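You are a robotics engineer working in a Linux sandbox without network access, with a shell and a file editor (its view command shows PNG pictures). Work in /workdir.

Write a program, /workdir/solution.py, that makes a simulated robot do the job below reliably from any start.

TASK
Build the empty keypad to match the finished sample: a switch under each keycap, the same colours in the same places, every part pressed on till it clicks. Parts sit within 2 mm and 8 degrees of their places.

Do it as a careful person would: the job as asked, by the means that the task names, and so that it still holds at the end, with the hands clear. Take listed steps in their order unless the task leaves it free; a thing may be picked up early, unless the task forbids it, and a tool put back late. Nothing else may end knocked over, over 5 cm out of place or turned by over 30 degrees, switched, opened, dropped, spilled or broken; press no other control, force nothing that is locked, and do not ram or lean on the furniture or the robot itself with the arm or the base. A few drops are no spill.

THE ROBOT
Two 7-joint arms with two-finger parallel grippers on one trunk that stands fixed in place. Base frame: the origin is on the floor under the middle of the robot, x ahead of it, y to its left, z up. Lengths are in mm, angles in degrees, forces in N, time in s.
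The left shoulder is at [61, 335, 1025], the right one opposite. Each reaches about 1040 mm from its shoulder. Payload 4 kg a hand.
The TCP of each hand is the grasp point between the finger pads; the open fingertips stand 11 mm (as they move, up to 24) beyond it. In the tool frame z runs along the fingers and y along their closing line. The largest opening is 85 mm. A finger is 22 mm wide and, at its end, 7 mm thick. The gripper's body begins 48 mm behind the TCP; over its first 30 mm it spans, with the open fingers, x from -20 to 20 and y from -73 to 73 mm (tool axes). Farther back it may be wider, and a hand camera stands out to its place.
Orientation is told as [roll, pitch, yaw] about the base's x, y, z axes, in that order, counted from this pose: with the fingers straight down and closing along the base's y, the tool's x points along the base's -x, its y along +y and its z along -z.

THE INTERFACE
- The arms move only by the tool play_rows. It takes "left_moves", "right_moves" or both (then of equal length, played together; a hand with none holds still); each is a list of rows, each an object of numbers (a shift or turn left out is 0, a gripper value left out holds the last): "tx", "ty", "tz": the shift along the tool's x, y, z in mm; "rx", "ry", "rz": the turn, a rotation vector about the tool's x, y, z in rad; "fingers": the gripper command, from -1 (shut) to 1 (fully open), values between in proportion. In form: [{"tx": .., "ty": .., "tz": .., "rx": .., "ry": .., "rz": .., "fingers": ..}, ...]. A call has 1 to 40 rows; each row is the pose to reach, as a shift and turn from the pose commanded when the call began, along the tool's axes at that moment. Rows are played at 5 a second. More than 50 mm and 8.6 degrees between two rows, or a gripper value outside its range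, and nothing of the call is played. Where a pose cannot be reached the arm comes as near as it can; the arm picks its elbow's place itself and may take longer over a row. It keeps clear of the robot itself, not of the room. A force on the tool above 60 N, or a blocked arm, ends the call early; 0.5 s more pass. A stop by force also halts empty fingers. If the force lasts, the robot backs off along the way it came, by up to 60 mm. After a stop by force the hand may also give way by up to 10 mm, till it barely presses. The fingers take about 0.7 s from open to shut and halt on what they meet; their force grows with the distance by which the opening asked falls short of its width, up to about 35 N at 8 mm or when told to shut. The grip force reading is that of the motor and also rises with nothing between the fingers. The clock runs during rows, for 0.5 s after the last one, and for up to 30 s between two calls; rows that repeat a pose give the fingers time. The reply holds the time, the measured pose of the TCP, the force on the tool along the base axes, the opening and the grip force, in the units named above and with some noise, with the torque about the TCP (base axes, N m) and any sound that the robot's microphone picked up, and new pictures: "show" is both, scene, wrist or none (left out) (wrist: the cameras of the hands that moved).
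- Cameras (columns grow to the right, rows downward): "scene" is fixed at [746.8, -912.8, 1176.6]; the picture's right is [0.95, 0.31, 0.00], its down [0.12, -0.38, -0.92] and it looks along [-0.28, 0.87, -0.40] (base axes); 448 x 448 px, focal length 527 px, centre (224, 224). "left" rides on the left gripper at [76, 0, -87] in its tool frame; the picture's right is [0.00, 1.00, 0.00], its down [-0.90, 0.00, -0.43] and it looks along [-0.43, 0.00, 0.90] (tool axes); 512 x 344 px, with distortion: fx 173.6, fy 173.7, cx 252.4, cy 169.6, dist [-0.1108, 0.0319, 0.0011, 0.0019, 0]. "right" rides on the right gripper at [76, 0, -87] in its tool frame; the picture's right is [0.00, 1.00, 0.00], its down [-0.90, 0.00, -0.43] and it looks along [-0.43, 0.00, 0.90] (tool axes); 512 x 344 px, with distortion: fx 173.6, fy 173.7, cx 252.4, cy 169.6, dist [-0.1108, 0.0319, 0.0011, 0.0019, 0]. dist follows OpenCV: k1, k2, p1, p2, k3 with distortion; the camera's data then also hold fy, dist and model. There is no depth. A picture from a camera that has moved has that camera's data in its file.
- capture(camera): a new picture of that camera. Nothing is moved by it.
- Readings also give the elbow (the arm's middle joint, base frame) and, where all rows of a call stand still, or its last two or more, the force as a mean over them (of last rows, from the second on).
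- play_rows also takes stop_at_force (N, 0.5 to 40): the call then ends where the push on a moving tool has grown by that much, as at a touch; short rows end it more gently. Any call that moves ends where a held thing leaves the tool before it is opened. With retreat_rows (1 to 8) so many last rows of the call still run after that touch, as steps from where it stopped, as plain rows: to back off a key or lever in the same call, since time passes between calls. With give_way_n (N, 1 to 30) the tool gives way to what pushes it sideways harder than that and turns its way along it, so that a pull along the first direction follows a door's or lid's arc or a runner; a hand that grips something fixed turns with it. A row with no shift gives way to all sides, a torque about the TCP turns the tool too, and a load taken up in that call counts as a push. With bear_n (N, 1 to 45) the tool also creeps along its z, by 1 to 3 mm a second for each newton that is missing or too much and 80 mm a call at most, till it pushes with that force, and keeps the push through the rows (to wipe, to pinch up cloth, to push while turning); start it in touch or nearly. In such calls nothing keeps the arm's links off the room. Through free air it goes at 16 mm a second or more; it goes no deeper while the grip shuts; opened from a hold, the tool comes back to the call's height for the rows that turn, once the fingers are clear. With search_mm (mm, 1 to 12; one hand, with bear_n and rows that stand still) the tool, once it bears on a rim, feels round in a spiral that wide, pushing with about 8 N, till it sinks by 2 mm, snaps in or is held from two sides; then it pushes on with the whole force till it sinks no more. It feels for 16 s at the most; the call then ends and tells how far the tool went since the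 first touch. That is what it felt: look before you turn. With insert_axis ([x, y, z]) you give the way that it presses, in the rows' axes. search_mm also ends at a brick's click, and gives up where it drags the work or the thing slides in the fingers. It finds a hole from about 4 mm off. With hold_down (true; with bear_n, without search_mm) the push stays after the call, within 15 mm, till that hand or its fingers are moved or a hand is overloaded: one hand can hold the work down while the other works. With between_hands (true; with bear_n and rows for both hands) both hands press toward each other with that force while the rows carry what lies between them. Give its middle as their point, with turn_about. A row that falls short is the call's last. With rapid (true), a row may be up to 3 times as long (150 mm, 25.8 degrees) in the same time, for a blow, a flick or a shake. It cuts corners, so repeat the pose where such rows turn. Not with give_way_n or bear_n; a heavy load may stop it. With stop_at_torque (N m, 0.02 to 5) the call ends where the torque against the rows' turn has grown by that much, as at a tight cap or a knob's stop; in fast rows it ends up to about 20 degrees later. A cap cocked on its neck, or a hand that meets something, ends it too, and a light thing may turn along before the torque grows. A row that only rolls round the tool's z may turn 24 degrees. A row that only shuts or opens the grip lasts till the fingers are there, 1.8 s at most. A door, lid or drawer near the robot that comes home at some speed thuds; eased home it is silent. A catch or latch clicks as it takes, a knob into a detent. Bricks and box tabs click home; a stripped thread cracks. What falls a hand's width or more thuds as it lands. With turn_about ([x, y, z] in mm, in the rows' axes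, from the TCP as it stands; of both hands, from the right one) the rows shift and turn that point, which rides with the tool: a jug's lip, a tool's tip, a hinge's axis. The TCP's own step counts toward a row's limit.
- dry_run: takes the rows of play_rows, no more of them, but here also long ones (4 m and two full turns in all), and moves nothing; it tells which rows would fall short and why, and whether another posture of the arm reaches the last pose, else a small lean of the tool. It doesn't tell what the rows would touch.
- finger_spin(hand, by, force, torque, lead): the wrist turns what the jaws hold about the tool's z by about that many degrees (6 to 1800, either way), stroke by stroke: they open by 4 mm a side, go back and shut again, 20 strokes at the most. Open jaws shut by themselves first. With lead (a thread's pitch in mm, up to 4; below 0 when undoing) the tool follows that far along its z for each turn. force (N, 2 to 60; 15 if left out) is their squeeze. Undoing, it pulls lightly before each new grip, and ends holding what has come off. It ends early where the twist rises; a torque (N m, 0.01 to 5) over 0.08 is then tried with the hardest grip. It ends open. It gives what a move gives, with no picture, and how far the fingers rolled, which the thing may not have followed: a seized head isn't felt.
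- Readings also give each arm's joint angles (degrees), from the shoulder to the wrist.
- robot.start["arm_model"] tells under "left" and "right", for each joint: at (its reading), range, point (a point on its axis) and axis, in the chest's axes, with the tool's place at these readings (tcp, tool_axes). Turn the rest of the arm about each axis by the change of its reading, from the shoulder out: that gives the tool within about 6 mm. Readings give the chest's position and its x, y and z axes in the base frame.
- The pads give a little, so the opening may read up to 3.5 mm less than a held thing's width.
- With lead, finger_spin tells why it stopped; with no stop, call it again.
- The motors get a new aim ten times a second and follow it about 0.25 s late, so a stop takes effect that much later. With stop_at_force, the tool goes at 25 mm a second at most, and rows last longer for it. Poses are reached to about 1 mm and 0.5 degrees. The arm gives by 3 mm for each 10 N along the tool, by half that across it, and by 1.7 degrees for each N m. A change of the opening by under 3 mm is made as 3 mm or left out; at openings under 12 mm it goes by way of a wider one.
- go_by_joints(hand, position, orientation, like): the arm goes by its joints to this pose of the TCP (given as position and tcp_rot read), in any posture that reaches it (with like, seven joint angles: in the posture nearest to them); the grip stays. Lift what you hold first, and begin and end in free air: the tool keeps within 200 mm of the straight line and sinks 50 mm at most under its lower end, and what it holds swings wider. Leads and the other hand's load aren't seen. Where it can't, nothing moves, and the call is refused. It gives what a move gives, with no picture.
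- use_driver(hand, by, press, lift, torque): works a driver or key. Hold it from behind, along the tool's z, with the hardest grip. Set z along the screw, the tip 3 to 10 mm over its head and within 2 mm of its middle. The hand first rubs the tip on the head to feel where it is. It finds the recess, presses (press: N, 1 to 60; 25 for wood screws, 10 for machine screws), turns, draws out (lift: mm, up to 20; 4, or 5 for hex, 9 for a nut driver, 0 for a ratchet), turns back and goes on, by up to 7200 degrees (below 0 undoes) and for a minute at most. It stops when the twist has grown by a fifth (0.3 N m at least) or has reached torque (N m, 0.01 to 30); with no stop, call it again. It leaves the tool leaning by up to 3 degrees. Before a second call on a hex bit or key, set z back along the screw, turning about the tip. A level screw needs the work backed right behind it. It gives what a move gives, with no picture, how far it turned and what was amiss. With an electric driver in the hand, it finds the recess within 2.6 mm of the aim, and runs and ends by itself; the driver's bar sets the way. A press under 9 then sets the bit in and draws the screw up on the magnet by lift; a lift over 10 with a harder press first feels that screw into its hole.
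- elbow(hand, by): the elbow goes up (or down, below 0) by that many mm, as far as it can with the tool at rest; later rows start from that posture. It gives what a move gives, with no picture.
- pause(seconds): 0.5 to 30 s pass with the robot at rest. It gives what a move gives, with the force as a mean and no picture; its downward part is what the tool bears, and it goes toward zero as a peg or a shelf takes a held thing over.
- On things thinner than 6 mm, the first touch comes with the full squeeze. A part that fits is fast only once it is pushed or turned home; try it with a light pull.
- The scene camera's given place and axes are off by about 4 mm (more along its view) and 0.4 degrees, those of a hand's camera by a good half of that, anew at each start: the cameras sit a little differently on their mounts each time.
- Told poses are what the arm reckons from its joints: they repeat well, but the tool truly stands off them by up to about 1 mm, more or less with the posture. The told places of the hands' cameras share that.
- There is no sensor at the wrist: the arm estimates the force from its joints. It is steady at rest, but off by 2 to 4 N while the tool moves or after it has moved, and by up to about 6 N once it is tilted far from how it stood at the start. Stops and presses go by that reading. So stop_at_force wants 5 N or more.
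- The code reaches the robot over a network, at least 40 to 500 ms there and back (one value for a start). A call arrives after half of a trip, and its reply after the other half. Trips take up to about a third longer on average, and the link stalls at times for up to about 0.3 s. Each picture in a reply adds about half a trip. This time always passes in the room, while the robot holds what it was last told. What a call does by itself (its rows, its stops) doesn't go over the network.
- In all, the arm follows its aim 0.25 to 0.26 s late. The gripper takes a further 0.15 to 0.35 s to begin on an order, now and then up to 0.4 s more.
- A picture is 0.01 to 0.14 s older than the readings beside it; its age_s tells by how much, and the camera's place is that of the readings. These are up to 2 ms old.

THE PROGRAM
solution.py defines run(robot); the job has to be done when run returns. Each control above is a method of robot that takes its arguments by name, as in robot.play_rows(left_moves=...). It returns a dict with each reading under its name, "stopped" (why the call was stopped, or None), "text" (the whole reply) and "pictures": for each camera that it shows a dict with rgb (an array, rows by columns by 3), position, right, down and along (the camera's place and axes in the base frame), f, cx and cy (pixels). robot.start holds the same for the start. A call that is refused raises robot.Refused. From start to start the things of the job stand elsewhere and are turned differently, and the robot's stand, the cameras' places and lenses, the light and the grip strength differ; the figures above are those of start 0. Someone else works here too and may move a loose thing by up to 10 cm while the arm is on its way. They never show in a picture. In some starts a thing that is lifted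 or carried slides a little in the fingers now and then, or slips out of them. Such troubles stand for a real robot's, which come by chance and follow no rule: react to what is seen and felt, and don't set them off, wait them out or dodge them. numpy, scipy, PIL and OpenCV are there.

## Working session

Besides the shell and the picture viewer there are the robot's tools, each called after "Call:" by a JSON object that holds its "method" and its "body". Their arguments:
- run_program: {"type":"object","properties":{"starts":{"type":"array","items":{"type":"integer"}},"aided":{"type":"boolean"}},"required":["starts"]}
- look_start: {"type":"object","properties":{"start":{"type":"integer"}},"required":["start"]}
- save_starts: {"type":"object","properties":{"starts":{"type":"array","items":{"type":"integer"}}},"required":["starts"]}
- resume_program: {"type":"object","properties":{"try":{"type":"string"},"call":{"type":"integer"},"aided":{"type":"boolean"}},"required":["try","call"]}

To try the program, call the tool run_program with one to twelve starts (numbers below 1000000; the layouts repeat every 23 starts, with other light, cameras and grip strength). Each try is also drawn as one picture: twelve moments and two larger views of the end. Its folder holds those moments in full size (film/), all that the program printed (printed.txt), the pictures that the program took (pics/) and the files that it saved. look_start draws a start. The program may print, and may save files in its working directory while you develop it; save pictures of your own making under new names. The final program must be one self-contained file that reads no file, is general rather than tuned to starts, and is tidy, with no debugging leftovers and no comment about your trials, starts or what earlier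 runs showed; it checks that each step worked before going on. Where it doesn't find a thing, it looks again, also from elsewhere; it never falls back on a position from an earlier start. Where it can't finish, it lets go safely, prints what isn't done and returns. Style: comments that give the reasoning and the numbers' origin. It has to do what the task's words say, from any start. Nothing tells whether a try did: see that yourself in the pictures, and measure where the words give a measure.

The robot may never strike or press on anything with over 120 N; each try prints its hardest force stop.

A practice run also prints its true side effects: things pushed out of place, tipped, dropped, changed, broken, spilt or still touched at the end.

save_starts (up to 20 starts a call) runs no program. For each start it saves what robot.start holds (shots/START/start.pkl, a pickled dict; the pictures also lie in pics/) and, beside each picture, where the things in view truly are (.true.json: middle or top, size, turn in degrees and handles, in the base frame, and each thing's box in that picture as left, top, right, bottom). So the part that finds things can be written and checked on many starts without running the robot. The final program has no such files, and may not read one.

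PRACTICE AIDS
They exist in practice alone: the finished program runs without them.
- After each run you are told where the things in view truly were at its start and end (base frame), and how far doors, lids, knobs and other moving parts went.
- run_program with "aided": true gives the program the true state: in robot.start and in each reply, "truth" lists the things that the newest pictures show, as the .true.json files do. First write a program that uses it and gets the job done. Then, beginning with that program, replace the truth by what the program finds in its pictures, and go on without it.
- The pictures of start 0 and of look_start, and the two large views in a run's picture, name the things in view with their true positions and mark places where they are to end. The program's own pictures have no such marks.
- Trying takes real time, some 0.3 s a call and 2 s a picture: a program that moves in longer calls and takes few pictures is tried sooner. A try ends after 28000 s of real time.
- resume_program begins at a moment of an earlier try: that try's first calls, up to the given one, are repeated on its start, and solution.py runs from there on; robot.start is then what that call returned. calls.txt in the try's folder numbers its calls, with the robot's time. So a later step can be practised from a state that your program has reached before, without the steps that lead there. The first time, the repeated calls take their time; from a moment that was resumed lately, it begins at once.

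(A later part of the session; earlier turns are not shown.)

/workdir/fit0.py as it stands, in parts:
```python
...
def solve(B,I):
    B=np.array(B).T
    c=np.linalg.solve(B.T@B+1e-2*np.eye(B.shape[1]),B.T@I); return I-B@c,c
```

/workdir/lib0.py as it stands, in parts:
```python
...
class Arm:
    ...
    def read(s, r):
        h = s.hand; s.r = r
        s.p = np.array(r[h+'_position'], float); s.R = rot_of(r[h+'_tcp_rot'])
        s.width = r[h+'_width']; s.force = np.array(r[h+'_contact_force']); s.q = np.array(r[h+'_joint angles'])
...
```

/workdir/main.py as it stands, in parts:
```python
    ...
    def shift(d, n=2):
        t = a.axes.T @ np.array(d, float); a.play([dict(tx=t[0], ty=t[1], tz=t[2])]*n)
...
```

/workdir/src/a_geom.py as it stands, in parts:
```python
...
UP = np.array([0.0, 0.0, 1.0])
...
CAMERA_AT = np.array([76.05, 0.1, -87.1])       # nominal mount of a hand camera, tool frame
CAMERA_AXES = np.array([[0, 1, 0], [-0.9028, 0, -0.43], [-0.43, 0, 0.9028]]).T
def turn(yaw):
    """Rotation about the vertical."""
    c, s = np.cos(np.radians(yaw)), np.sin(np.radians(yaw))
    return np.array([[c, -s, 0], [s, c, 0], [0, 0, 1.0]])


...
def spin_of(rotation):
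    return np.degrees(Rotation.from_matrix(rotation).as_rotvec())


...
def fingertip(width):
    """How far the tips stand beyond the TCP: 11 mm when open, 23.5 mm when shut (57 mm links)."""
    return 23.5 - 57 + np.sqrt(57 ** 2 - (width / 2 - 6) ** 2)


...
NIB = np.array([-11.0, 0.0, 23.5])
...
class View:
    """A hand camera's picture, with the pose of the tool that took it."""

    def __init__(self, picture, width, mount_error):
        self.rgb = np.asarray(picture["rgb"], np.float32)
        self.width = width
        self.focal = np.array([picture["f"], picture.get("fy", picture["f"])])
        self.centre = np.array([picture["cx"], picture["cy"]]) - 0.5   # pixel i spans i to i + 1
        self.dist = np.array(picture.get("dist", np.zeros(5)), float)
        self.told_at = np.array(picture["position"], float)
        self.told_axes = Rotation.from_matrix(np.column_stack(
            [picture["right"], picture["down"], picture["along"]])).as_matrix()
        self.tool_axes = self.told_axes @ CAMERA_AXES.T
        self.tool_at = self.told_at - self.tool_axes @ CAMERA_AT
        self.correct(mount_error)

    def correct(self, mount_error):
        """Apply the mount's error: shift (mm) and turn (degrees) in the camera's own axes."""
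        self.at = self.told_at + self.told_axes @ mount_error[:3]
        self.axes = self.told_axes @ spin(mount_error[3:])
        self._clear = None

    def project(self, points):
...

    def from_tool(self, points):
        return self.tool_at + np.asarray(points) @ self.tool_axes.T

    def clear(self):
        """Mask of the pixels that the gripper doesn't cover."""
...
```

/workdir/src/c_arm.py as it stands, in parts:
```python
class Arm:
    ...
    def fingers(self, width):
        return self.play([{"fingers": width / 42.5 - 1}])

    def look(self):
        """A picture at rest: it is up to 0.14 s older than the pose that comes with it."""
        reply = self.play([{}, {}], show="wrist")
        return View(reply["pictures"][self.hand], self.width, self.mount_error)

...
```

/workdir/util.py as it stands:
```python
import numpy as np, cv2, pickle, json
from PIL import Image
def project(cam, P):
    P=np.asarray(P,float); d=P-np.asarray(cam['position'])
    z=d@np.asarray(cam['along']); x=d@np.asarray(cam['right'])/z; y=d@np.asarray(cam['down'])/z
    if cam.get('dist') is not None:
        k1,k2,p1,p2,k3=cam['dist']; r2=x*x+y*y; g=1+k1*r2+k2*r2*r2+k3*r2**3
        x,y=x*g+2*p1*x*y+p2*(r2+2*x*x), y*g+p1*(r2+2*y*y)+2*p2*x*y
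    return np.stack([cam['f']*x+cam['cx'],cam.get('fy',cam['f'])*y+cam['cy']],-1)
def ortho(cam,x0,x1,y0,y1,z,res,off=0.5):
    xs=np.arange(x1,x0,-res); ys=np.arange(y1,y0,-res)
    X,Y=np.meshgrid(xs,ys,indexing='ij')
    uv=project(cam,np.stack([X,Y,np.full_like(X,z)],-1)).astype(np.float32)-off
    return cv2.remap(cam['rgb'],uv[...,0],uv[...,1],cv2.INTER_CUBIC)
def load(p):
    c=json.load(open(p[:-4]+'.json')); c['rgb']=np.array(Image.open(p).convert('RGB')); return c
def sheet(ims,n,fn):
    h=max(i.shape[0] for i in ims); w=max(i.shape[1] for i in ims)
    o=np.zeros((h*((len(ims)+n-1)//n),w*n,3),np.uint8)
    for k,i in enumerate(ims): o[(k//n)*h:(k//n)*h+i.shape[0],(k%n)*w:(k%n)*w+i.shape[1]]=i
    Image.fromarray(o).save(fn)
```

Call:
{"method": "run_program", "body": {"starts": [0]}}

```text
start 0: the program ran to its end; ended at 144 s after 104 calls; force stops 0; side effects: none; picture: runs/008_start0/film.png
truly, at the start (base frame, mm): key switch middle [663.0, 186.0, 758.0], turned 126.0 degrees; key switch middle [625.0, 62.0, 758.0], turned -24.0 degrees; key switch middle [604.0, 228.0, 758.0], turned -166.0 degrees; key switch middle [567.0, -84.0, 758.0], turned 75.0 degrees; key switch middle [738.0, 256.0, 758.0], turned 34.0 degrees; key switch middle [726.0, 128.0, 758.0], turned -101.0 degrees; key switch middle [679.0, 103.0, 758.0], turned 58.0 degrees; key switch middle [669.0, 241.0, 758.0], turned -128.0 degrees; green keycap middle [534.0, -291.0, 756.0], turned 92.0 degrees; white keycap middle [536.0, -133.0, 756.0], turned -171.0 degrees; red keycap middle [516.0, -86.0, 756.0], turned -87.0 degrees; blue keycap middle [592.0, -124.0, 756.0], turned -180.0 degrees; orange keycap middle [712.0, -430.0, 756.0],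 turned -83.0 degrees; purple keycap middle [581.0, -234.0, 756.0], turned 27.0 degrees; yellow keycap middle [565.0, 74.0, 756.0], turned -60.0 degrees; black keycap middle [562.0, -359.0, 756.0], turned -24.0 degrees
truly, at the end (base frame, mm): key switch middle [663.0, 186.0, 758.0], turned 126.0 degrees; key switch middle [625.0, 62.0, 758.0], turned -24.0 degrees; key switch middle [604.0, 228.0, 758.0], turned -166.0 degrees; key switch middle [567.0, -84.0, 758.0], turned 75.0 degrees; key switch middle [738.0, 256.0, 758.0], turned 34.0 degrees; key switch middle [726.0, 128.0, 758.0], turned -101.0 degrees; key switch middle [679.0, 103.0, 758.0], turned 58.0 degrees; key switch middle [669.0, 241.0, 758.0], turned -128.0 degrees; green keycap middle [534.0, -291.0, 756.0], turned 92.0 degrees; white keycap middle [536.0, -133.0, 756.0], turned -171.0 degrees; red keycap middle [516.0, -86.0, 756.0], turned -87.0 degrees; blue keycap middle [592.0, -124.0, 756.0], turned -180.0 degrees; orange keycap middle [712.0, -430.0, 756.0], turned -83.0 degrees; purple keycap middle [581.0, -234.0, 756.0], turned 27.0 degrees; yellow keycap middle [565.0, 74.0, 756.0], turned -60.0 degrees; black keycap middle [562.0, -359.0, 756.0], turned -24.0 degrees
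```

```bash
cd /workdir; cat $(ls -d runs/*_start0 | tail -1)/pos.txt | tr -s ' ' | pr -2 -t -w 130
```

```text
arrive [-0.89 0.14 0.2 ] [ 0.04 0. -0.14]			 arrive [ 0.42 0.62 -0.46] [ 0.2 0.2 -0. ]
 pause [-0.89 -0.06 0.4 ] [ 0.04 0. -0.14]			  pause [ 0.52 0.62 -0.46] [ 0.2 0.2 -0. ]
 pause [-0.89 -0.06 0.4 ] [ 0.04 0. -0.14]			  pause [ 0.52 0.62 -0.46] [ 0.2 0.2 -0. ]
 pause [-0.89 -0.06 0.4 ] [ 0.04 0. -0.14]			  pause [ 0.52 0.62 -0.46] [ 0.2 0.2 -0. ]
 pause [-0.89 -0.06 0.4 ] [ 0.04 0. -0.14]			  pause [ 0.52 0.62 -0.46] [ 0.2 0.2 -0. ]
 empty row [-0.89 -0.06 0.4 ] [ 0.04 0. -0.14]			  empty row [ 0.52 0.62 -0.46] [ 0.2 0.2 -0. ]
 empty row [-0.89 -0.06 0.4 ] [ 0.04 0. -0.14]			  empty row [ 0.52 0.62 -0.46] [ 0.2 0.2 -0. ]
 empty row [-0.89 -0.06 0.4 ] [ 0.04 0. -0.14]			  empty row [ 0.52 0.62 -0.46] [ 0.2 0.2 -0. ]
 shift [0.21 0.34 0.1 ] [ 0.04 0. -0.14]			  shift [ 0.06 -0.18 0.34] [ 0.1 0.2 -0. ]
 shift [0.21 0.34 0.3 ] [ 0.04 0. -0.14]			  shift [-0.08 -0.18 0.04] [ 0.2 0.2 -0. ]
 shift [ 0.41 -0.86 0.2 ] [ 0.04 0. -0.14]			  shift [-0.38 0.52 -0.26] [ 0.2 0.2 -0. ]
 shift [ 0.01 0.34 -0.9 ] [ 0.04 0. -0.14]			  shift [ 0.12 -0.28 -0.16] [ 0.2 0.2 -0. ]
 shift [0.11 0.14 0.3 ] [ 0.04 0. -0.14]			  shift [ 0.12 -0.18 -0.16] [ 0.2 0.2 -0. ]
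 shift [0.11 0.14 0.2 ] [ 0.04 0. -0.14]			  shift [ 0.12 -0.18 -0.16] [ 0.2 0.2 -0. ]
 full [-0.79 -0.36 0.2 ] [ 0.04 0. -0.14]			  full [-0.28 0.72 0.64] [ 0.2 0.2 -0. ]
 full [0.11 0.04 0. ] [ 0.04 0. -0.14]				  full [ 0.15 -0.29 -0.54] [-0.21 -0.3 0.21]
 full [ 0.09 -0.06 0.2 ] [-0.31 -0. 0.21]			  full [ 0.41 -0.19 -0.14] [ 0.04 -0.3 -0.14]
 full [-0. -0.05 -0.02] [ 0.39 -0.2 0.21]			  full [-0.19 0.21 -0.03] [-0.07 0.4 -0.42]
 step 0 1 [-0.1 -0.05 0.08]					  step 0 1 [-0.17 0.17 -0.15]
 step 0 1 [0.7 0.35 0.18]					  step 0 1 [0.73 0.47 0.25]
 step 0 1 [0.8 0.35 0.28]					  step 0 1 [0.83 0.37 0.25]
 step 0 1 [ 1.8 0.05 -0.62]					  step 0 1 [0.83 0.37 0.25]
 step 0 -1 [ 1.7 0.05 -0.42]					  step 0 -1 [0.83 0.37 0.25]
 step 0 -1 [ 0.7 -0.35 -0.32]					  step 0 -1 [0.83 0.37 0.25]
 step 0 -1 [ 0.7 -0.35 -0.42]					  step 0 -1 [ 0.13 -0.13 0.15]
 step 0 -1 [ 0.7 -0.25 -0.32]					  step 0 -1 [ 0.03 -0.13 0.05]
 step 1 1 [ 0.3 0.65 -0.62]					  step 1 1 [ 0.03 -0.13 0.05]
 step 1 1 [ 0.4 0.65 -0.62]					  step 1 1 [-0.57 1.07 0.25]
 step 1 1 [ 0.1 1.45 -0.52]					  step 1 1 [-0.57 1.07 0.15]
 step 1 1 [ 0.2 1.35 -0.52]					  step 1 1 [-0.77 2.07 0.05]
 step 1 -1 [ 0.2 1.35 -0.52]					  step 1 -1 [-0.37 1.07 0.15]
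 step 1 -1 [ 0.7 0.45 -0.32]					  step 1 -1 [-0.37 1.17 0.15]
 step 1 -1 [ 0.6 0.55 -0.42]					  step 1 -1 [-0.37 1.17 0.15]
 step 1 -1 [ 0.6 0.55 -0.42]					  step 1 -1 [0.13 0.17 0.15]
 step 2 1 [0.5 0.65 0.28]					  step 2 1 [-0.07 0.07 1.15]
 step 2 1 [0.5 0.65 0.28]					  step 2 1 [-0.07 0.07 1.05]
 step 2 1 [0.5 0.65 0.28]					  step 2 1 [-0.07 0.07 1.15]
 step 2 1 [0.5 0.85 1.68]					  step 2 1 [0.03 0.07 2.35]
 step 2 -1 [0.5 0.85 1.58]					  step 2 -1 [-0.07 0.07 2.15]
 step 2 -1 [0.5 0.55 0.28]					  step 2 -1 [-0.17 0.17 1.05]
 step 2 -1 [0.5 0.45 0.38]					  step 2 -1 [-0.17 0.17 1.25]
 step 2 -1 [ 0.6 0.45 -0.52]					  step 2 -1 [-0.27 0.17 -0.05]
 up [0.1 0.45 9.78]						  up [-0.57 -0.03 10.55]
 down [-0. 0.05 -0.42]						  down [-0.15 0.17 0.55]
 up [ 0.04 -0.25 9.77]						  up [-0.67 0.17 10.85]
 down [ 0.3 -0.05 -0.22]					  down [-0.37 0.27 0.55]
 up [ 0.04 -0.05 10.07]						  up [-0.47 -0.18 10.34]
 down [ 0.12 -0.25 -0.02]					  down [-0.23 0.27 0.25]
 up [-0.2 -0.25 9.78]						  up [-0.32 0.12 10.14]
 down [ 0.02 -0.15 -0.52]					  down [ 0.01 -0.03 0.55]
```

```bash
cd /workdir; export OMP_NUM_THREADS=1; cat > t_mos.py <<'EOF'
exec(open('src/a_geom.py').read())
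from util import sheet,pickle
import warnings; warnings.simplefilter('ignore')
ims=[]; M=[]
for s in (0,2,3):
    L=pickle.load(open(f'runs/007_start{s}/log.pkl','rb'))
    for c in L:
        A=np.array([c['pic'][k] for k in ('right','down','along')]).T
        M.append(np.r_[c['axes'].T@(c['pic']['position']-c['at']), spin_of(Rotation.from_matrix(CAMERA_AXES).as_matrix().T@c['axes'].T@A), c['hand']=='left'])
    V=[View(c['pic'],c['width'],np.zeros(6)) for c in L if c['tag']=='survey']
    X,Y=np.meshgrid(np.arange(900,440,-1.25),np.arange(560,-560,-1.25),indexing='ij'); P=np.stack([X,Y,X*0+763],-1)
    st=[]
    for v in V:
        uv=v.project(P).astype(np.float32); im=cv2.remap(v.rgb,uv[...,0],uv[...,1],cv2.INTER_LINEAR)
        ok=cv2.remap(v.clear().astype(np.uint8),uv[...,0],uv[...,1],cv2.INTER_NEAREST)>0
        d=P-v.at; ok&=np.hypot(d[...,0],d[...,1])<-d[...,2]*1.2
        im[~ok]=np.nan; st.append(im)
    st=np.array(st); ims.append(np.nan_to_num(np.nanmedian(st,0)).astype(np.uint8)); n=np.isfinite(st[...,0]).sum(0)
    ims.append(np.dstack([n*40]*3).astype(np.uint8) if s==0 else np.nan_to_num(st[2]).astype(np.uint8))
sheet(ims,2,'v/a.png')
M=np.array(M); print(M[M[:,6]==0].mean(0).round(3),M[M[:,6]==1].mean(0).round(3),M.std(0).round(3))
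EOF
python3 t_mos.py
```

```text
[ 7.5931e+01  1.5100e-01 -8.7171e+01  2.0000e-03  1.3000e-02  3.2000e-02
  0.0000e+00] [ 7.5243e+01 -3.0300e-01 -8.7046e+01  5.0000e-03 -3.0000e-03  3.5000e-02
  1.0000e+00] [0.431 0.495 0.217 0.076 0.048 0.054 0.5  ]
```

View /workdir/v/a.png

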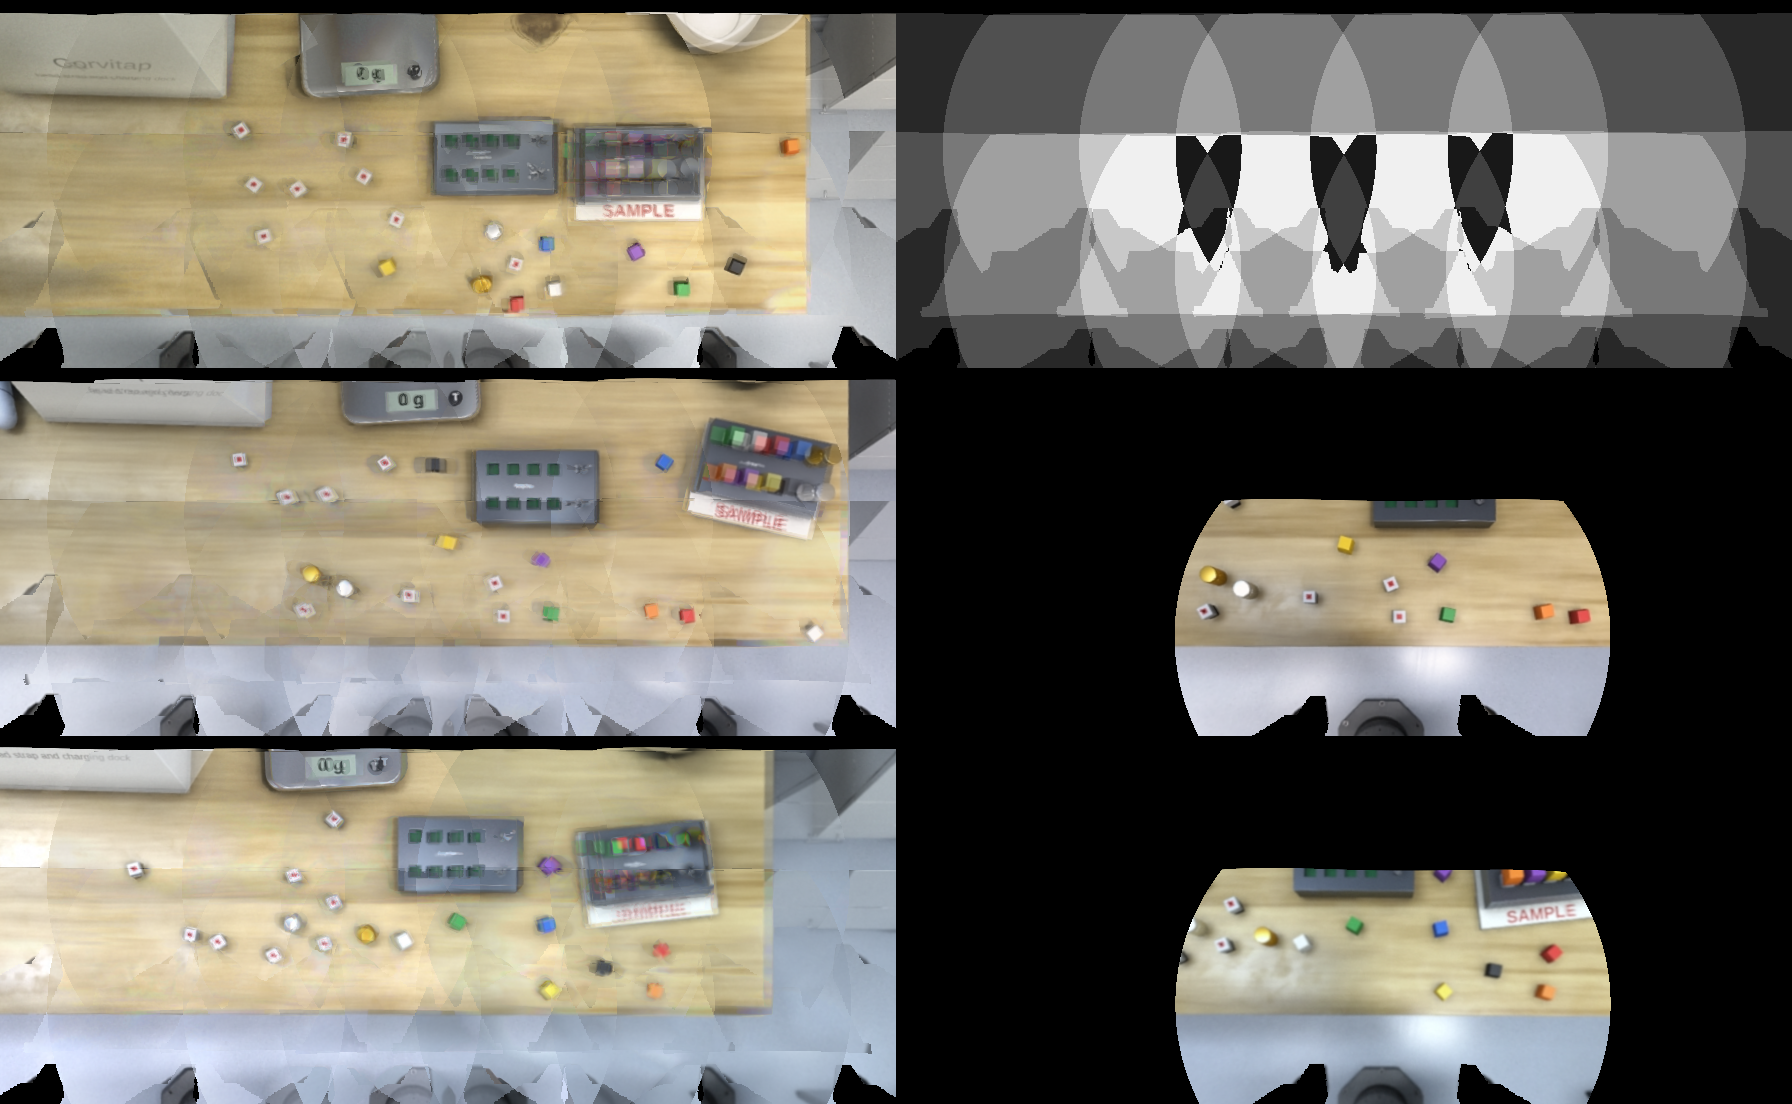

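```bash
cd /workdir; export OMP_NUM_THREADS=1; cat > t_m.py <<'EOF'
exec(open('src/a_geom.py').read())
import pickle
np.set_printoptions(suppress=True, linewidth=200, precision=2)
for s in (0,2,3):
  L=pickle.load(open(f'runs/007_start{s}/log.pkl','rb'))
  for h in ('right','left'):
    M=[]
    for c in L:
        if c['hand']!=h: continue
        A=np.array([c['pic'][k] for k in ('right','down','along')]).T
        M.append(np.r_[c['axes'].T@(c['pic']['position']-c['at']), spin_of(Rotation.from_matrix(CAMERA_AXES).as_matrix().T@c['axes'].T@A)])
    M=np.array(M); print(s,h,M.mean(0),M.std(0))
    if s==2: print(M)
EOF
python3 t_m.py
```

```text
0 right [ 76.03   0.04 -87.1    0.     0.02  -0.03] [0.22 0.15 0.21 0.02 0.03 0.04]
0 left [ 75.08   0.03 -87.05  -0.01  -0.01  -0.01] [0.24 0.4  0.17 0.03 0.03 0.03]
2 right [ 76.     0.18 -87.21   0.09   0.02   0.05] [0.14 0.15 0.11 0.08 0.07 0.04]
[[ 76.13   0.09 -87.19   0.07  -0.06   0.05]
 [ 76.09   0.23 -87.39   0.17  -0.05   0.06]
 [ 76.15   0.43 -87.29   0.08  -0.01   0.07]
 [ 75.72  -0.07 -87.24   0.14   0.02   0.09]
 [ 75.98   0.19 -87.32   0.16  -0.03   0.01]
 [ 75.8    0.32 -87.06   0.16  -0.01   0.08]
 [ 75.99   0.12 -87.07   0.07   0.15   0.11]
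 [ 76.01   0.32 -87.19   0.02   0.1    0.  ]
 [ 76.1    0.02 -87.13  -0.07   0.09  -0.02]]
2 left [ 75.2   -0.08 -87.01   0.08  -0.03   0.07] [0.19 0.48 0.12 0.04 0.04 0.04]
[[ 75.37  -0.41 -87.09   0.09  -0.02   0.07]
 [ 75.33  -0.51 -86.93   0.11   0.04   0.06]
 [ 75.17  -0.41 -87.03   0.08  -0.01   0.05]
 [ 74.78  -0.24 -87.13   0.11  -0.01   0.04]
 [ 75.12  -0.34 -87.24   0.13  -0.04   0.02]
 [ 75.4   -0.45 -86.81   0.1    0.01   0.1 ]
 [ 75.07   0.08 -86.94   0.04  -0.1    0.03]
 [ 75.41   0.68 -87.01   0.    -0.1    0.14]
 [ 75.18   0.85 -86.91   0.01  -0.05   0.14]]
3 right [ 75.77   0.23 -87.21  -0.09   0.     0.08] [0.15 0.16 0.19 0.02 0.02 0.02]
3 left [ 75.44  -0.86 -87.08  -0.06   0.03   0.05] [0.34 0.45 0.34 0.04 0.04 0.03]
```

```bash
cd /workdir; export OMP_NUM_THREADS=1; cat > src/b_fit.py <<'EOF'


# ---------------------------------------------------------------------------- the parts

def ring(width, z, sides=4):
    """Corners of a square, or of a polygon that stands for a circle."""
    angles = (np.arange(sides) + 0.5) * 2 * np.pi / sides
    radius = width / np.sqrt(2) if sides == 4 else width / 2 * 1.01
    return np.column_stack([radius * np.cos(angles), radius * np.sin(angles), np.full(sides, float(z))])


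# Each kind is a pile of convex solids, each a list of rings (width, height over the foot).
# The sizes were measured in calibrated close-ups and with the fingers.
SOLIDS = {
    "switch": [[ring(13.6, 0), ring(13.6, 5)],          # black base that enters the socket
               [ring(15.2, 5), ring(14.8, 11)],         # white housing
               [ring(6.8, 11), ring(6.8, 11.2)],        # red slider
               [ring(2.6, 11.2), ring(2.6, 15.3)]],     # stem
    "cap": [[ring(18, 0), ring(17.6, 3), ring(15, 11)]],
    "knob": [[ring(20, 0, 16), ring(20, 17, 16)]],
}
SOCKET_WIDTH, SOCKET_DEPTH = 14.7, 5.0
PLATE_HEIGHT = 18.0
BLUR = 0.8                                              # px; a mean of the cameras' sharpness

# Places on a keypad, from the middle of its keys: two rows 42 mm apart, keys every 25 mm,
# and the knobs' shafts at the end towards -y.
KEYS = np.array([[x, y, 0] for y in (37.5, 12.5, -12.5, -37.5) for x in (21.0, -21.0)])
SHAFTS = np.array([[21.0, -70.0, 0], [-21.0, -70.0, 0]])
PLATE = np.array([[45.0, 58.0, 0], [-45.0, 58.0, 0], [-45.0, -92.0, 0], [45.0, -92.0, 0]])


# ---------------------------------------------------------------------------- fitting shapes
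# A shape is drawn face by face into a patch of the picture. The faces' colours are solved for,
# so light and shade don't matter, and the pose is the one that leaves the least unexplained.

def coverage(polygons, pixels):
    """Share of each (blurred) pixel inside each convex polygon, and the polygons' signed areas."""
    edges = np.roll(polygons, -1, 1) - polygons
    areas = (polygons[..., 0] * edges[..., 1] - polygons[..., 1] * edges[..., 0]).sum(1)
    normals = edges[..., ::-1] * [-1, 1] / (np.linalg.norm(edges, axis=2, keepdims=True) + 1e-9)
    normals *= np.sign(areas)[:, None, None]
    inside = (normals @ pixels.T - (normals * polygons).sum(2, keepdims=True)) / BLUR
    if polygons.shape[1] != 4:
        return ndtr(inside.min(1)), areas
    share = ndtr(inside)
    return np.maximum(share[:, 0] + share[:, 2] - 1, 0) * np.maximum(share[:, 1] + share[:, 3] - 1, 0), areas


def draw_solids(view, solids, pixels):
    """Per solid (rings in the base frame, nearest solid first): what is seen of it and of its faces."""
    unhidden = np.ones(len(pixels))
    drawn = []
    for rings in solids:
        flat = view.project(rings)
        ends, areas = coverage(np.array([flat[0][::-1], flat[-1]]), pixels)
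        faces = ends * (areas < 0)[:, None]             # a face turned to the camera runs clockwise
        if flat.shape[1] == 4:
            after = np.roll(flat, -1, 1)
            quads = np.stack([flat[:-1], after[:-1], after[1:], flat[1:]], 2).reshape(-1, 4, 2)
            walls, areas = coverage(quads, pixels)
            faces = np.vstack([faces, walls * (areas < 0)[:, None]])
        else:
            hull = cv2.convexHull(flat.reshape(-1, 2).astype(np.float32)).reshape(1, -1, 2)
            faces = np.vstack([faces, np.maximum(coverage(hull.astype(float), pixels)[0] - faces.sum(0), 0)])
        faces /= np.maximum(faces.sum(0), 1)
        drawn.append(faces * unhidden)
        unhidden = unhidden * (1 - faces.sum(0))
    return drawn


def place_solids(view, kind, foot, axes):
    solids = [np.array(rings) @ axes.T + foot for rings in SOLIDS[kind]]
    return solids[::-1] if (view.at - foot) @ axes[:, 2] > 5 else solids


def draw_part(view, kind, foot, axes, pixels):
    if kind != "socket":
        return draw_solids(view, place_solids(view, kind, foot, axes), pixels)
    rims = np.array([ring(SOCKET_WIDTH, 0), ring(SOCKET_WIDTH, -SOCKET_DEPTH)]) @ axes.T + foot
    mouth, floor = coverage(view.project(rims), pixels)[0]
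    floor = np.minimum(mouth, floor)
    return [np.array([floor, mouth - floor])]


class Patch:
    """The pixels round some points of the room that the gripper leaves clear."""

    def __init__(self, view, points, margin, masked=True):
        flat = view.project(points).reshape(-1, 2).clip(-100, 700)
        mask = np.zeros(np.add(view.rgb.shape[:2], 40), np.uint8)
        cv2.fillConvexPoly(mask, cv2.convexHull(np.round(flat + 20).astype(np.int32)), 1)
        mask = cv2.dilate(mask, cv2.getStructuringElement(cv2.MORPH_ELLIPSE, (2 * margin + 1,) * 2))
        rows, columns = np.nonzero(mask[20:-20, 20:-20] & (view.clear() if masked else True))
        self.seen = len(rows) / max(mask.sum(), 1)
        self.pixels = np.column_stack([columns, rows]).astype(float)
        self.colours = view.rgb[rows, columns].astype(float)
        if len(rows) > 30:
            u, v = ((self.pixels - self.pixels.mean(0)) / self.pixels.std(0).max()).T
            self.ground = np.array([np.ones_like(u), u, v, u * u, u * v, v * v])

    def unexplained(self, drawn):
        """Residual after the best colours: one per solid, with a shade per face and a slope."""
        free = [self.ground[:3]] + [faces.sum(0, keepdims=True) for faces in drawn]
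        body = max(free[1:], key=np.sum, default=self.ground[:1] * 0)
        tied = [self.ground[3:] * 0.05, body * self.ground[1:3] * 0.3] + drawn
        basis = np.vstack(free + tied)
        # Tying the faces to their solid's colour keeps a thin face from soaking up a shift.
        ties = np.full(len(basis), 2.0)
        ties[:2 + len(free)] = 0.02
        weights = np.linalg.solve(basis @ basis.T + np.diag(ties), basis @ self.colours)
        return np.r_[self.colours - basis.T @ weights, np.sqrt(ties)[:, None] * weights].ravel()

    def fit(self, draw, guess):
        """Best parameters for draw(parameters), and the share of the patch's contrast left over."""
        found = least_squares(lambda x: self.unexplained(draw(guess + x - 100)), np.full(len(guess), 100.0),
                              method="lm", diff_step=5e-4, xtol=2e-4, ftol=1e-3, max_nfev=60)
        return guess + found.x - 100, 2 * found.cost / (np.sum(self.unexplained([]) ** 2) + 1e-6)


class Sighting:
    """An upright part (or a socket) fitted in one picture, starting from a guess."""

    def __init__(self, view, kind, foot, yaws=(0, 30, 60), margin=4):
        self.view, self.kind, self.misfit = view, kind, 1.0
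        self.foot, self.yaw = np.array(foot, float), yaws[0]
        for attempt in range(3):
            if kind == "socket":
                outline = ring(SOCKET_WIDTH, 0) @ turn(self.yaw).T
            elif len(yaws) > 1 or kind == "knob":
                outline = np.vstack([ring(22, 0, 16), ring(21, 14, 16)])
            else:
                outline = np.vstack(sum(SOLIDS[kind], [])) @ turn(self.yaw).T
            patch = Patch(view, outline + self.foot, margin)
            if patch.seen < 0.75 or len(patch.pixels) <= 30:
                self.misfit = 1.0
                return

            def draw(x):
                return draw_part(view, kind, np.array([x[0], x[1], foot[2]]), turn(x[2]), patch.pixels)

            best, self.misfit = min((patch.fit(draw, np.r_[self.foot[:2], yaw]) for yaw in yaws),
                                    key=lambda found: found[1])
            moved = np.linalg.norm(best[:2] - self.foot[:2])
            self.foot[:2], self.yaw = best[:2], best[2]
            yaws = (self.yaw,)
            if moved < 1.5:                     # else the patch was off centre: cut it anew
                break
        if np.linalg.norm(self.foot - foot) > 12:
            self.misfit = 1.0
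        self.patch, self.drawn = patch, draw(best)

    def colour(self, solid=-1):
        """Median colour of one of the solids (counted from the top; by default the lowest)."""
        share = self.drawn[solid].sum(0)
        return np.median(self.patch.colours[share >= 0.85 * share.max()], 0)
EOF
python3 - <<'EOF'
s=open('/workdir/src/a_geom.py').read()
old=s[s.index("    def __init__(self, picture, width, mount_error):"):s.index("    def correct(self")]
new='''    def __init__(self, picture, tool_at, tool_axes, width, mount_error):
        self.rgb = np.asarray(picture["rgb"], np.float32)
        self.tool_at, self.tool_axes, self.width = tool_at, tool_axes, width
        self.focal = np.array([picture["f"], picture.get("fy", picture["f"])])
        self.centre = np.array([picture["cx"], picture["cy"]]) - 0.5   # pixel i spans i to i + 1
        self.dist = np.array(picture.get("dist", np.zeros(5)), float)
        self.told_at = np.array(picture["position"], float)
        self.told_axes = Rotation.from_matrix(np.column_stack(
            [picture["right"], picture["down"], picture["along"]])).as_matrix()
        self.correct(mount_error)

'''
s=s.replace(old,new)
s=s.replace('''    def from_tool(self''','''    def on_level(self, pixels, z):
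        """The points at height z that these pixels show."""
        lens = np.array([[self.focal[0], 0, self.centre[0]], [0, self.focal[1], self.centre[1]], [0, 0, 1]])
        flat = cv2.undistortPointsIter(np.asarray(pixels, float).reshape(-1, 1, 2), lens, self.dist, None, None,
                                       (cv2.TERM_CRITERIA_COUNT, 30, 0))[:, 0]
        rays = np.column_stack([flat, np.ones(len(flat))]) @ self.axes.T
        return self.at + rays * ((z - self.at[2]) / rays[:, 2:])

    def slant(self, point):
        """Angle between the vertical and the line of sight to a point."""
        offset = self.at - point
        return np.degrees(np.arctan2(np.hypot(*offset[:2]), offset[2]))

    def from_tool(self''')
open('/workdir/src/a_geom.py','w').write(s)
s=open('/workdir/src/c_arm.py').read()
s=s.replace('View(reply["pictures"][self.hand], self.width,','View(reply["pictures"][self.hand], self.at, self.axes, self.width,')
open('/workdir/src/c_arm.py','w').write(s)
EOF
cat > src/b_find.py <<'EOF'


# ---------------------------------------------------------------------------- finding things

CELL = 1.5                                      # mm per pixel of the maps of the bench
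MAP_X, MAP_Y = np.arange(420, 900, CELL), np.arange(-600, 600, CELL)
MAP_GRID = np.stack(np.meshgrid(MAP_X, MAP_Y, indexing="ij"), -1)


def bench_map(views, z):
    """Top view at height z, as log colour over that of the wood; NaN where nothing was seen.

    The median over the views drops glare and the hand's shadow, which move with the camera."""
    points = np.dstack([MAP_GRID, np.full(MAP_GRID.shape[:2], z)])
    layers = []
    for view in views:
        flat = view.project(points).astype(np.float32)
        offset = view.at - points
        seen = cv2.remap(cv2.erode(view.clear().astype(np.uint8), np.ones((7, 7), np.uint8)),
                         flat, None, cv2.INTER_NEAREST) > 0
        seen &= np.hypot(offset[..., 0], offset[..., 1]) < 1.2 * offset[..., 2]     # 50 degrees' slant
        layer = np.log(cv2.remap(view.rgb, flat, None, cv2.INTER_LINEAR, borderMode=cv2.BORDER_REPLICATE) + 12)
        wood = seen & (layer[..., 0] - layer[..., 2] > 0.2) & (layer[..., 0] - layer[..., 2] < 0.9)
        if wood.sum() > 500:
            layers.append(np.where(seen[..., None], layer - np.median(layer[wood], 0), np.nan))
    layers = np.sort(np.array(layers, np.float32), 0)   # NaN sorts last
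    count = np.isfinite(layers).sum(0, keepdims=True)
    middle = [np.take_along_axis(layers, np.maximum(k, 0), 0)[0] for k in ((count - 1) // 2, count // 2)]
    return (middle[0] + middle[1]) / 2


def blueness(colours):
    """0 for wood, about 0.5 for white or grey things, more for the blue-grey plates."""
    return colours[..., 2] - colours[..., 0]


def find_keypads(views, table):
    """Rough poses (x, y, yaw) of the empty keypad and of the sample, with their scores."""
    plate_map, cap_map = bench_map(views, table + PLATE_HEIGHT + 2), bench_map(views, table + SAMPLE_TOP)
    plate = np.clip((blueness(plate_map) - 0.25) / 0.35, 0, 1)
    green = np.clip((plate_map[..., 1] - plate_map[..., 0] - 0.35) / 0.25, 0, 1)
    grey_free = cap_map + [0.2, 0, -0.45]
    vivid = np.clip((grey_free.max(2) - grey_free.min(2) - 0.6) / 0.4, 0, 1)
    plate, green, vivid = (np.nan_to_num(m).astype(np.float32) for m in (plate, green, vivid))
    reach = np.arange(-76, 77) * CELL
    grid = np.stack(np.meshgrid(reach, reach, indexing="ij"), -1)
    best = [(-1, None), (-1, None)]
    for yaw in range(-180, 180, 3):
        local = grid @ turn(yaw)[:2, :2]
        outside = np.maximum(local - PLATE[0, :2], PLATE[2, :2] - local).max(2)
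        to_key = np.abs(local[:, :, None] - KEYS[:, :2]).max(3).min(2)
        keys, between = to_key < 6, (to_key > 11) & (outside < -2)
        border = (outside > 4) & (outside < 12)
        outline = cv2.filter2D(plate, -1, (between / between.sum() - border / border.sum()).astype(np.float32))
        pattern = (keys / keys.sum() - between / between.sum()).astype(np.float32)
        for k, feature in enumerate((green, vivid)):
            # The keys tell which keypad it is; the plate's outline tells where its knobs' end is.
            score = cv2.filter2D(feature, -1, pattern) + 0.5 * outline
            at = np.unravel_index(score.argmax(), score.shape)
            if score[at] > best[k][0]:
                best[k] = (float(score[at]), np.array([*MAP_GRID[at], yaw], float))
    return best


SAMPLE_TOP = 43.0
EOF
cat > dev.py <<'EOF'
import pickle, time, glob, sys, os, json
for f in ('a_geom','b_fit','b_find'): exec(open(f'/workdir/src/{f}.py').read())
from util import sheet
np.set_printoptions(suppress=True, linewidth=200, precision=2)
def loadv(d):
    L=pickle.load(open(d+'/log.pkl','rb')); out=[]
    for c in L:
        v=View(c['pic'],c['at'],c['axes'],c['width'],np.array(c.get('err',np.zeros(6)))); v.hand=c['hand']; v.tag=c['tag']; v.truth=c['truth']; v.rec=c; out.append(v)
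    return out
def truth(V):
    T={}
    for v in V:
        t=v.truth or []
        for x in (t['things'] if isinstance(t,dict) else t): T[(x['name'],tuple(x['centre']))]=x
    return list(T.values())
EOF
cat > t_pad2.py <<'EOF'
from dev import *
for s in (0,2,3):
    V=loadv(f'runs/007_start{s}'); t=time.time()
    (s1,pad),(s2,sam)=find_keypads([v for v in V if v.tag=='survey'],750); print(s,s1,pad,s2,sam,time.time()-t)
    for h in ('right','left'):
      for mode in ('told','rigid'):
        W=[v for v in V if v.hand==h]
        if mode=='rigid':
            for v in W: v.told_at=v.tool_at+v.tool_axes@CAMERA_AT; v.told_axes=v.tool_axes@Rotation.from_matrix(CAMERA_AXES).as_matrix()
        x=np.r_[pad,np.zeros(6)]
        for it in range(2):
            obs=[]
            for v in W:
                v.correct(x[3:])
                for k in KEYS:
                    p=np.r_[x[:2],768]+turn(x[2])@k
                    if v.slant(p)>50: continue
                    g=Sighting(v,'socket',p,(x[2],),3)
                    if g.misfit<0.5: obs.append((v,k,v.project(g.foot),g.misfit))
            def f(x):
                for v in W: v.correct(x[3:])
                return np.concatenate([(v.project(np.r_[x[:2],768]+turn(x[2])@k)-uv)/0.5 for v,k,uv,m in obs]+[x[3:6]/3,x[6:]/0.3])
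            r=least_squares(f,x,loss='soft_l1'); x=r.x
        e=r.fun[:-6].reshape(-1,2)*.5
        print('  ',h,mode,x,len(obs),'rms px',np.sqrt((e**2).mean()).round(2),'misfit',np.percentile([o[3] for o in obs],[50,90]),round(time.time()-t))
EOF
python3 t_pad2.py
```

```text
0 1.0371856689453125 [702. -42.   0.] 0.561760663986206 [ 693.  -223.5    0. ] 6.797836542129517
   right told [700.33 -44.01  -0.02   0.67   2.37   3.27  -0.31  -0.13   0.41] 50 rms px 0.14 misfit [0.09 0.18] 8
   right rigid [700.   -44.16  -0.04   0.55   2.24   3.31  -0.41  -0.11   0.35] 50 rms px 0.19 misfit [0.09 0.18] 9
   left told [701.04 -43.97  -0.1    2.57  -0.75  -1.65  -0.1    0.05  -0.17] 44 rms px 0.15 misfit [0.04 0.28] 10
   left rigid [701.59 -44.42  -0.12   2.37  -0.45  -1.51  -0.1    0.06  -0.15] 44 rms px 0.16 misfit [0.04 0.28] 11
2 0.6610574126243591 [750.  -94.5   0. ] 0.585536003112793 [ 775.5 -375.   -15. ] 6.659045934677124
   right told [749.93 -94.03  -0.04  -1.52   1.69  -0.9    0.05   0.2   -0.06] 35 rms px 0.12 misfit [0.04 0.19] 7
   right rigid [749.54 -94.37  -0.15  -1.87   2.37  -1.38   0.14   0.31   0.11] 36 rms px 0.15 misfit [0.04 0.18] 8
   left told [750.06 -93.31   0.46   4.46   3.     0.62   0.17  -0.51  -0.1 ] 22 rms px 0.49 misfit [0.1  0.31] 8
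   left rigid [751.02 -94.08   0.53   4.76   3.12   0.18   0.15  -0.6   -0.16] 22 rms px 0.5 misfit [0.1  0.31] 9
3 0.6546846032142639 [751.5   3.    0. ] 0.6071382164955139 [ 738.  -229.5    6. ] 6.5708160400390625
   right told [749.66   5.68  -0.13  -1.41   1.89  -2.56   0.06   0.25  -0.16] 38 rms px 0.07 misfit [0.02 0.04] 7
   right rigid [749.84   5.89  -0.09  -1.26   1.97  -2.65  -0.04   0.24  -0.12] 38 rms px 0.08 misfit [0.02 0.04] 8
   left told [749.95   7.53   0.14  -1.93   0.87   4.14  -0.06  -0.26  -0.2 ] 38 rms px 0.13 misfit [0.07 0.24] 9
   left rigid [749.92   6.49   0.14  -2.28   1.5    5.16   0.04  -0.16  -0.15] 38 rms px 0.14 misfit [0.07 0.24] 10
```

```bash
cd /workdir; export OMP_NUM_THREADS=1; cat >> src/b_fit.py <<'EOF'


def finger_solids(view, sideways):
    """The two pads, for drawing in front of a held part."""
    tip, h = fingertip(view.width), view.width / 2
    return [view.from_tool([[[x, y + sideways, z] for y, z in ((y1, tip), (y0, tip), (y0, tip - 38), (y1, tip - 38))]
                            for x in (-11, 11)]) for y0, y1 in ((h, h + 7), (-h - 7, -h))]


def fit_held(view, kind, foot, axes):
    """Where a held part's foot is, searching level from the expected place; and the misfit."""
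    across = view.tool_axes[:, 1]
    ahead = np.cross(UP, across)
    patch = Patch(view, np.vstack(sum(SOLIDS[kind], [])) @ axes.T + foot + ahead * [[[-3]], [[3]]], 3, masked=False)

    def draw(x):
        solids = place_solids(view, kind, foot + x[0] * ahead + x[1] * across, axes)
        return draw_solids(view, finger_solids(view, x[1]) + solids, patch.pixels)

    found, misfit = min((patch.fit(draw, np.array([start, 0.0])) for start in (-2.5, 0, 2.5)), key=lambda f: f[1])
    return foot + found[0] * ahead + found[1] * across, misfit
EOF
cat > t_h.py <<'EOF'
from dev import *
err=np.array([0.67,2.37,3.27,-0.31,-0.13,0.41])
def old(d): return [View(c,c['p'],c['R'],c['width'],err) for c in pickle.load(open(d+'/log.pkl','rb'))]
A,B,C=old('runs/004_start0'),old('runs/005_start0'),old('runs/006_start0')
for i,kind,h in ((1,'switch',6.8),(2,'switch',6.8),(3,'switch',6.8),(8,'cap',1.6),(9,'cap',1.6),(10,'cap',1.6)):
    v=C[i]; nib=v.from_tool(NIB); az=np.degrees(np.arctan2(v.tool_axes[1,2],v.tool_axes[0,2])); t=time.time()
    f,m=fit_held(v,kind,nib-h*UP,turn(az)); print(kind,turn(az).T@(f-nib),round(m,3),round(time.time()-t,2))
def orth(v,x0,x1,y0,y1,z,res):
    X,Y=np.meshgrid(np.arange(x1,x0,-res),np.arange(y1,y0,-res),indexing='ij')
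    return cv2.remap(v.rgb,v.project(np.stack([X,Y,X*0+z],-1)).astype(np.float32),None,cv2.INTER_CUBIC).clip(0,255).astype(np.uint8)
W=[A[8],A[9],B[2],B[5],A[11],C[6]]
SOLIDS['shaft']=[[ring(11,0,16),ring(11,2,16)],[ring(6,2,16),ring(6,14,16)]]
ims=[]
for z in (770,783):
    for v in W:
        im=orth(v,650,750,-144,-94,z,0.2)
        for x in (679.3,721.3): cv2.drawMarker(im,(150-0,int((750-x)/.2)),(255,0,0),cv2.MARKER_CROSS,14); cv2.drawMarker(im,(100,int((750-x)/.2)),(255,255,0),cv2.MARKER_CROSS,14)
        ims.append(im)
sheet(ims,6,'v/a.png')
# sample heights
V=[A[10],A[11],A[0],B[5],A[5],A[6]]
for z in (780,781,782,783,784):
    o=[]
    for k in (0,1,2,3,4,5):
        F=[g.foot[:2] for g in (Sighting(v,'cap',np.r_[693,-223.5,z]+KEYS[k],(0,),2) for v in V) if g.misfit<0.4]
        o.append(np.sqrt(np.var(F,0).sum()))
    print(z,np.array(o))
EOF
python3 t_h.py
```

```text
switch [ 0.23  0.1  -6.8 ] 0.23 0.22
switch [ 0.08 -0.23 -6.8 ] 0.247 0.19
switch [ 0.55 -0.03 -6.8 ] 0.31 0.32
cap [ 0.33  0.01 -1.6 ] 0.344 0.12
cap [ 0.65 -0.24 -1.6 ] 0.107 0.16
cap [ 0.21 -0.17 -1.6 ] 0.421 0.14
780 [1.03 1.32 1.36 0.66 1.16 0.83]
781 [0.69 0.84 0.8  0.3  0.78 0.44]
782 [0.45 0.52 0.35 0.35 0.47 0.29]
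783 [0.52 0.68 0.59 0.75 0.46 0.58]
784 [0.74 1.14 1.17 0.   0.77 1.12]
```

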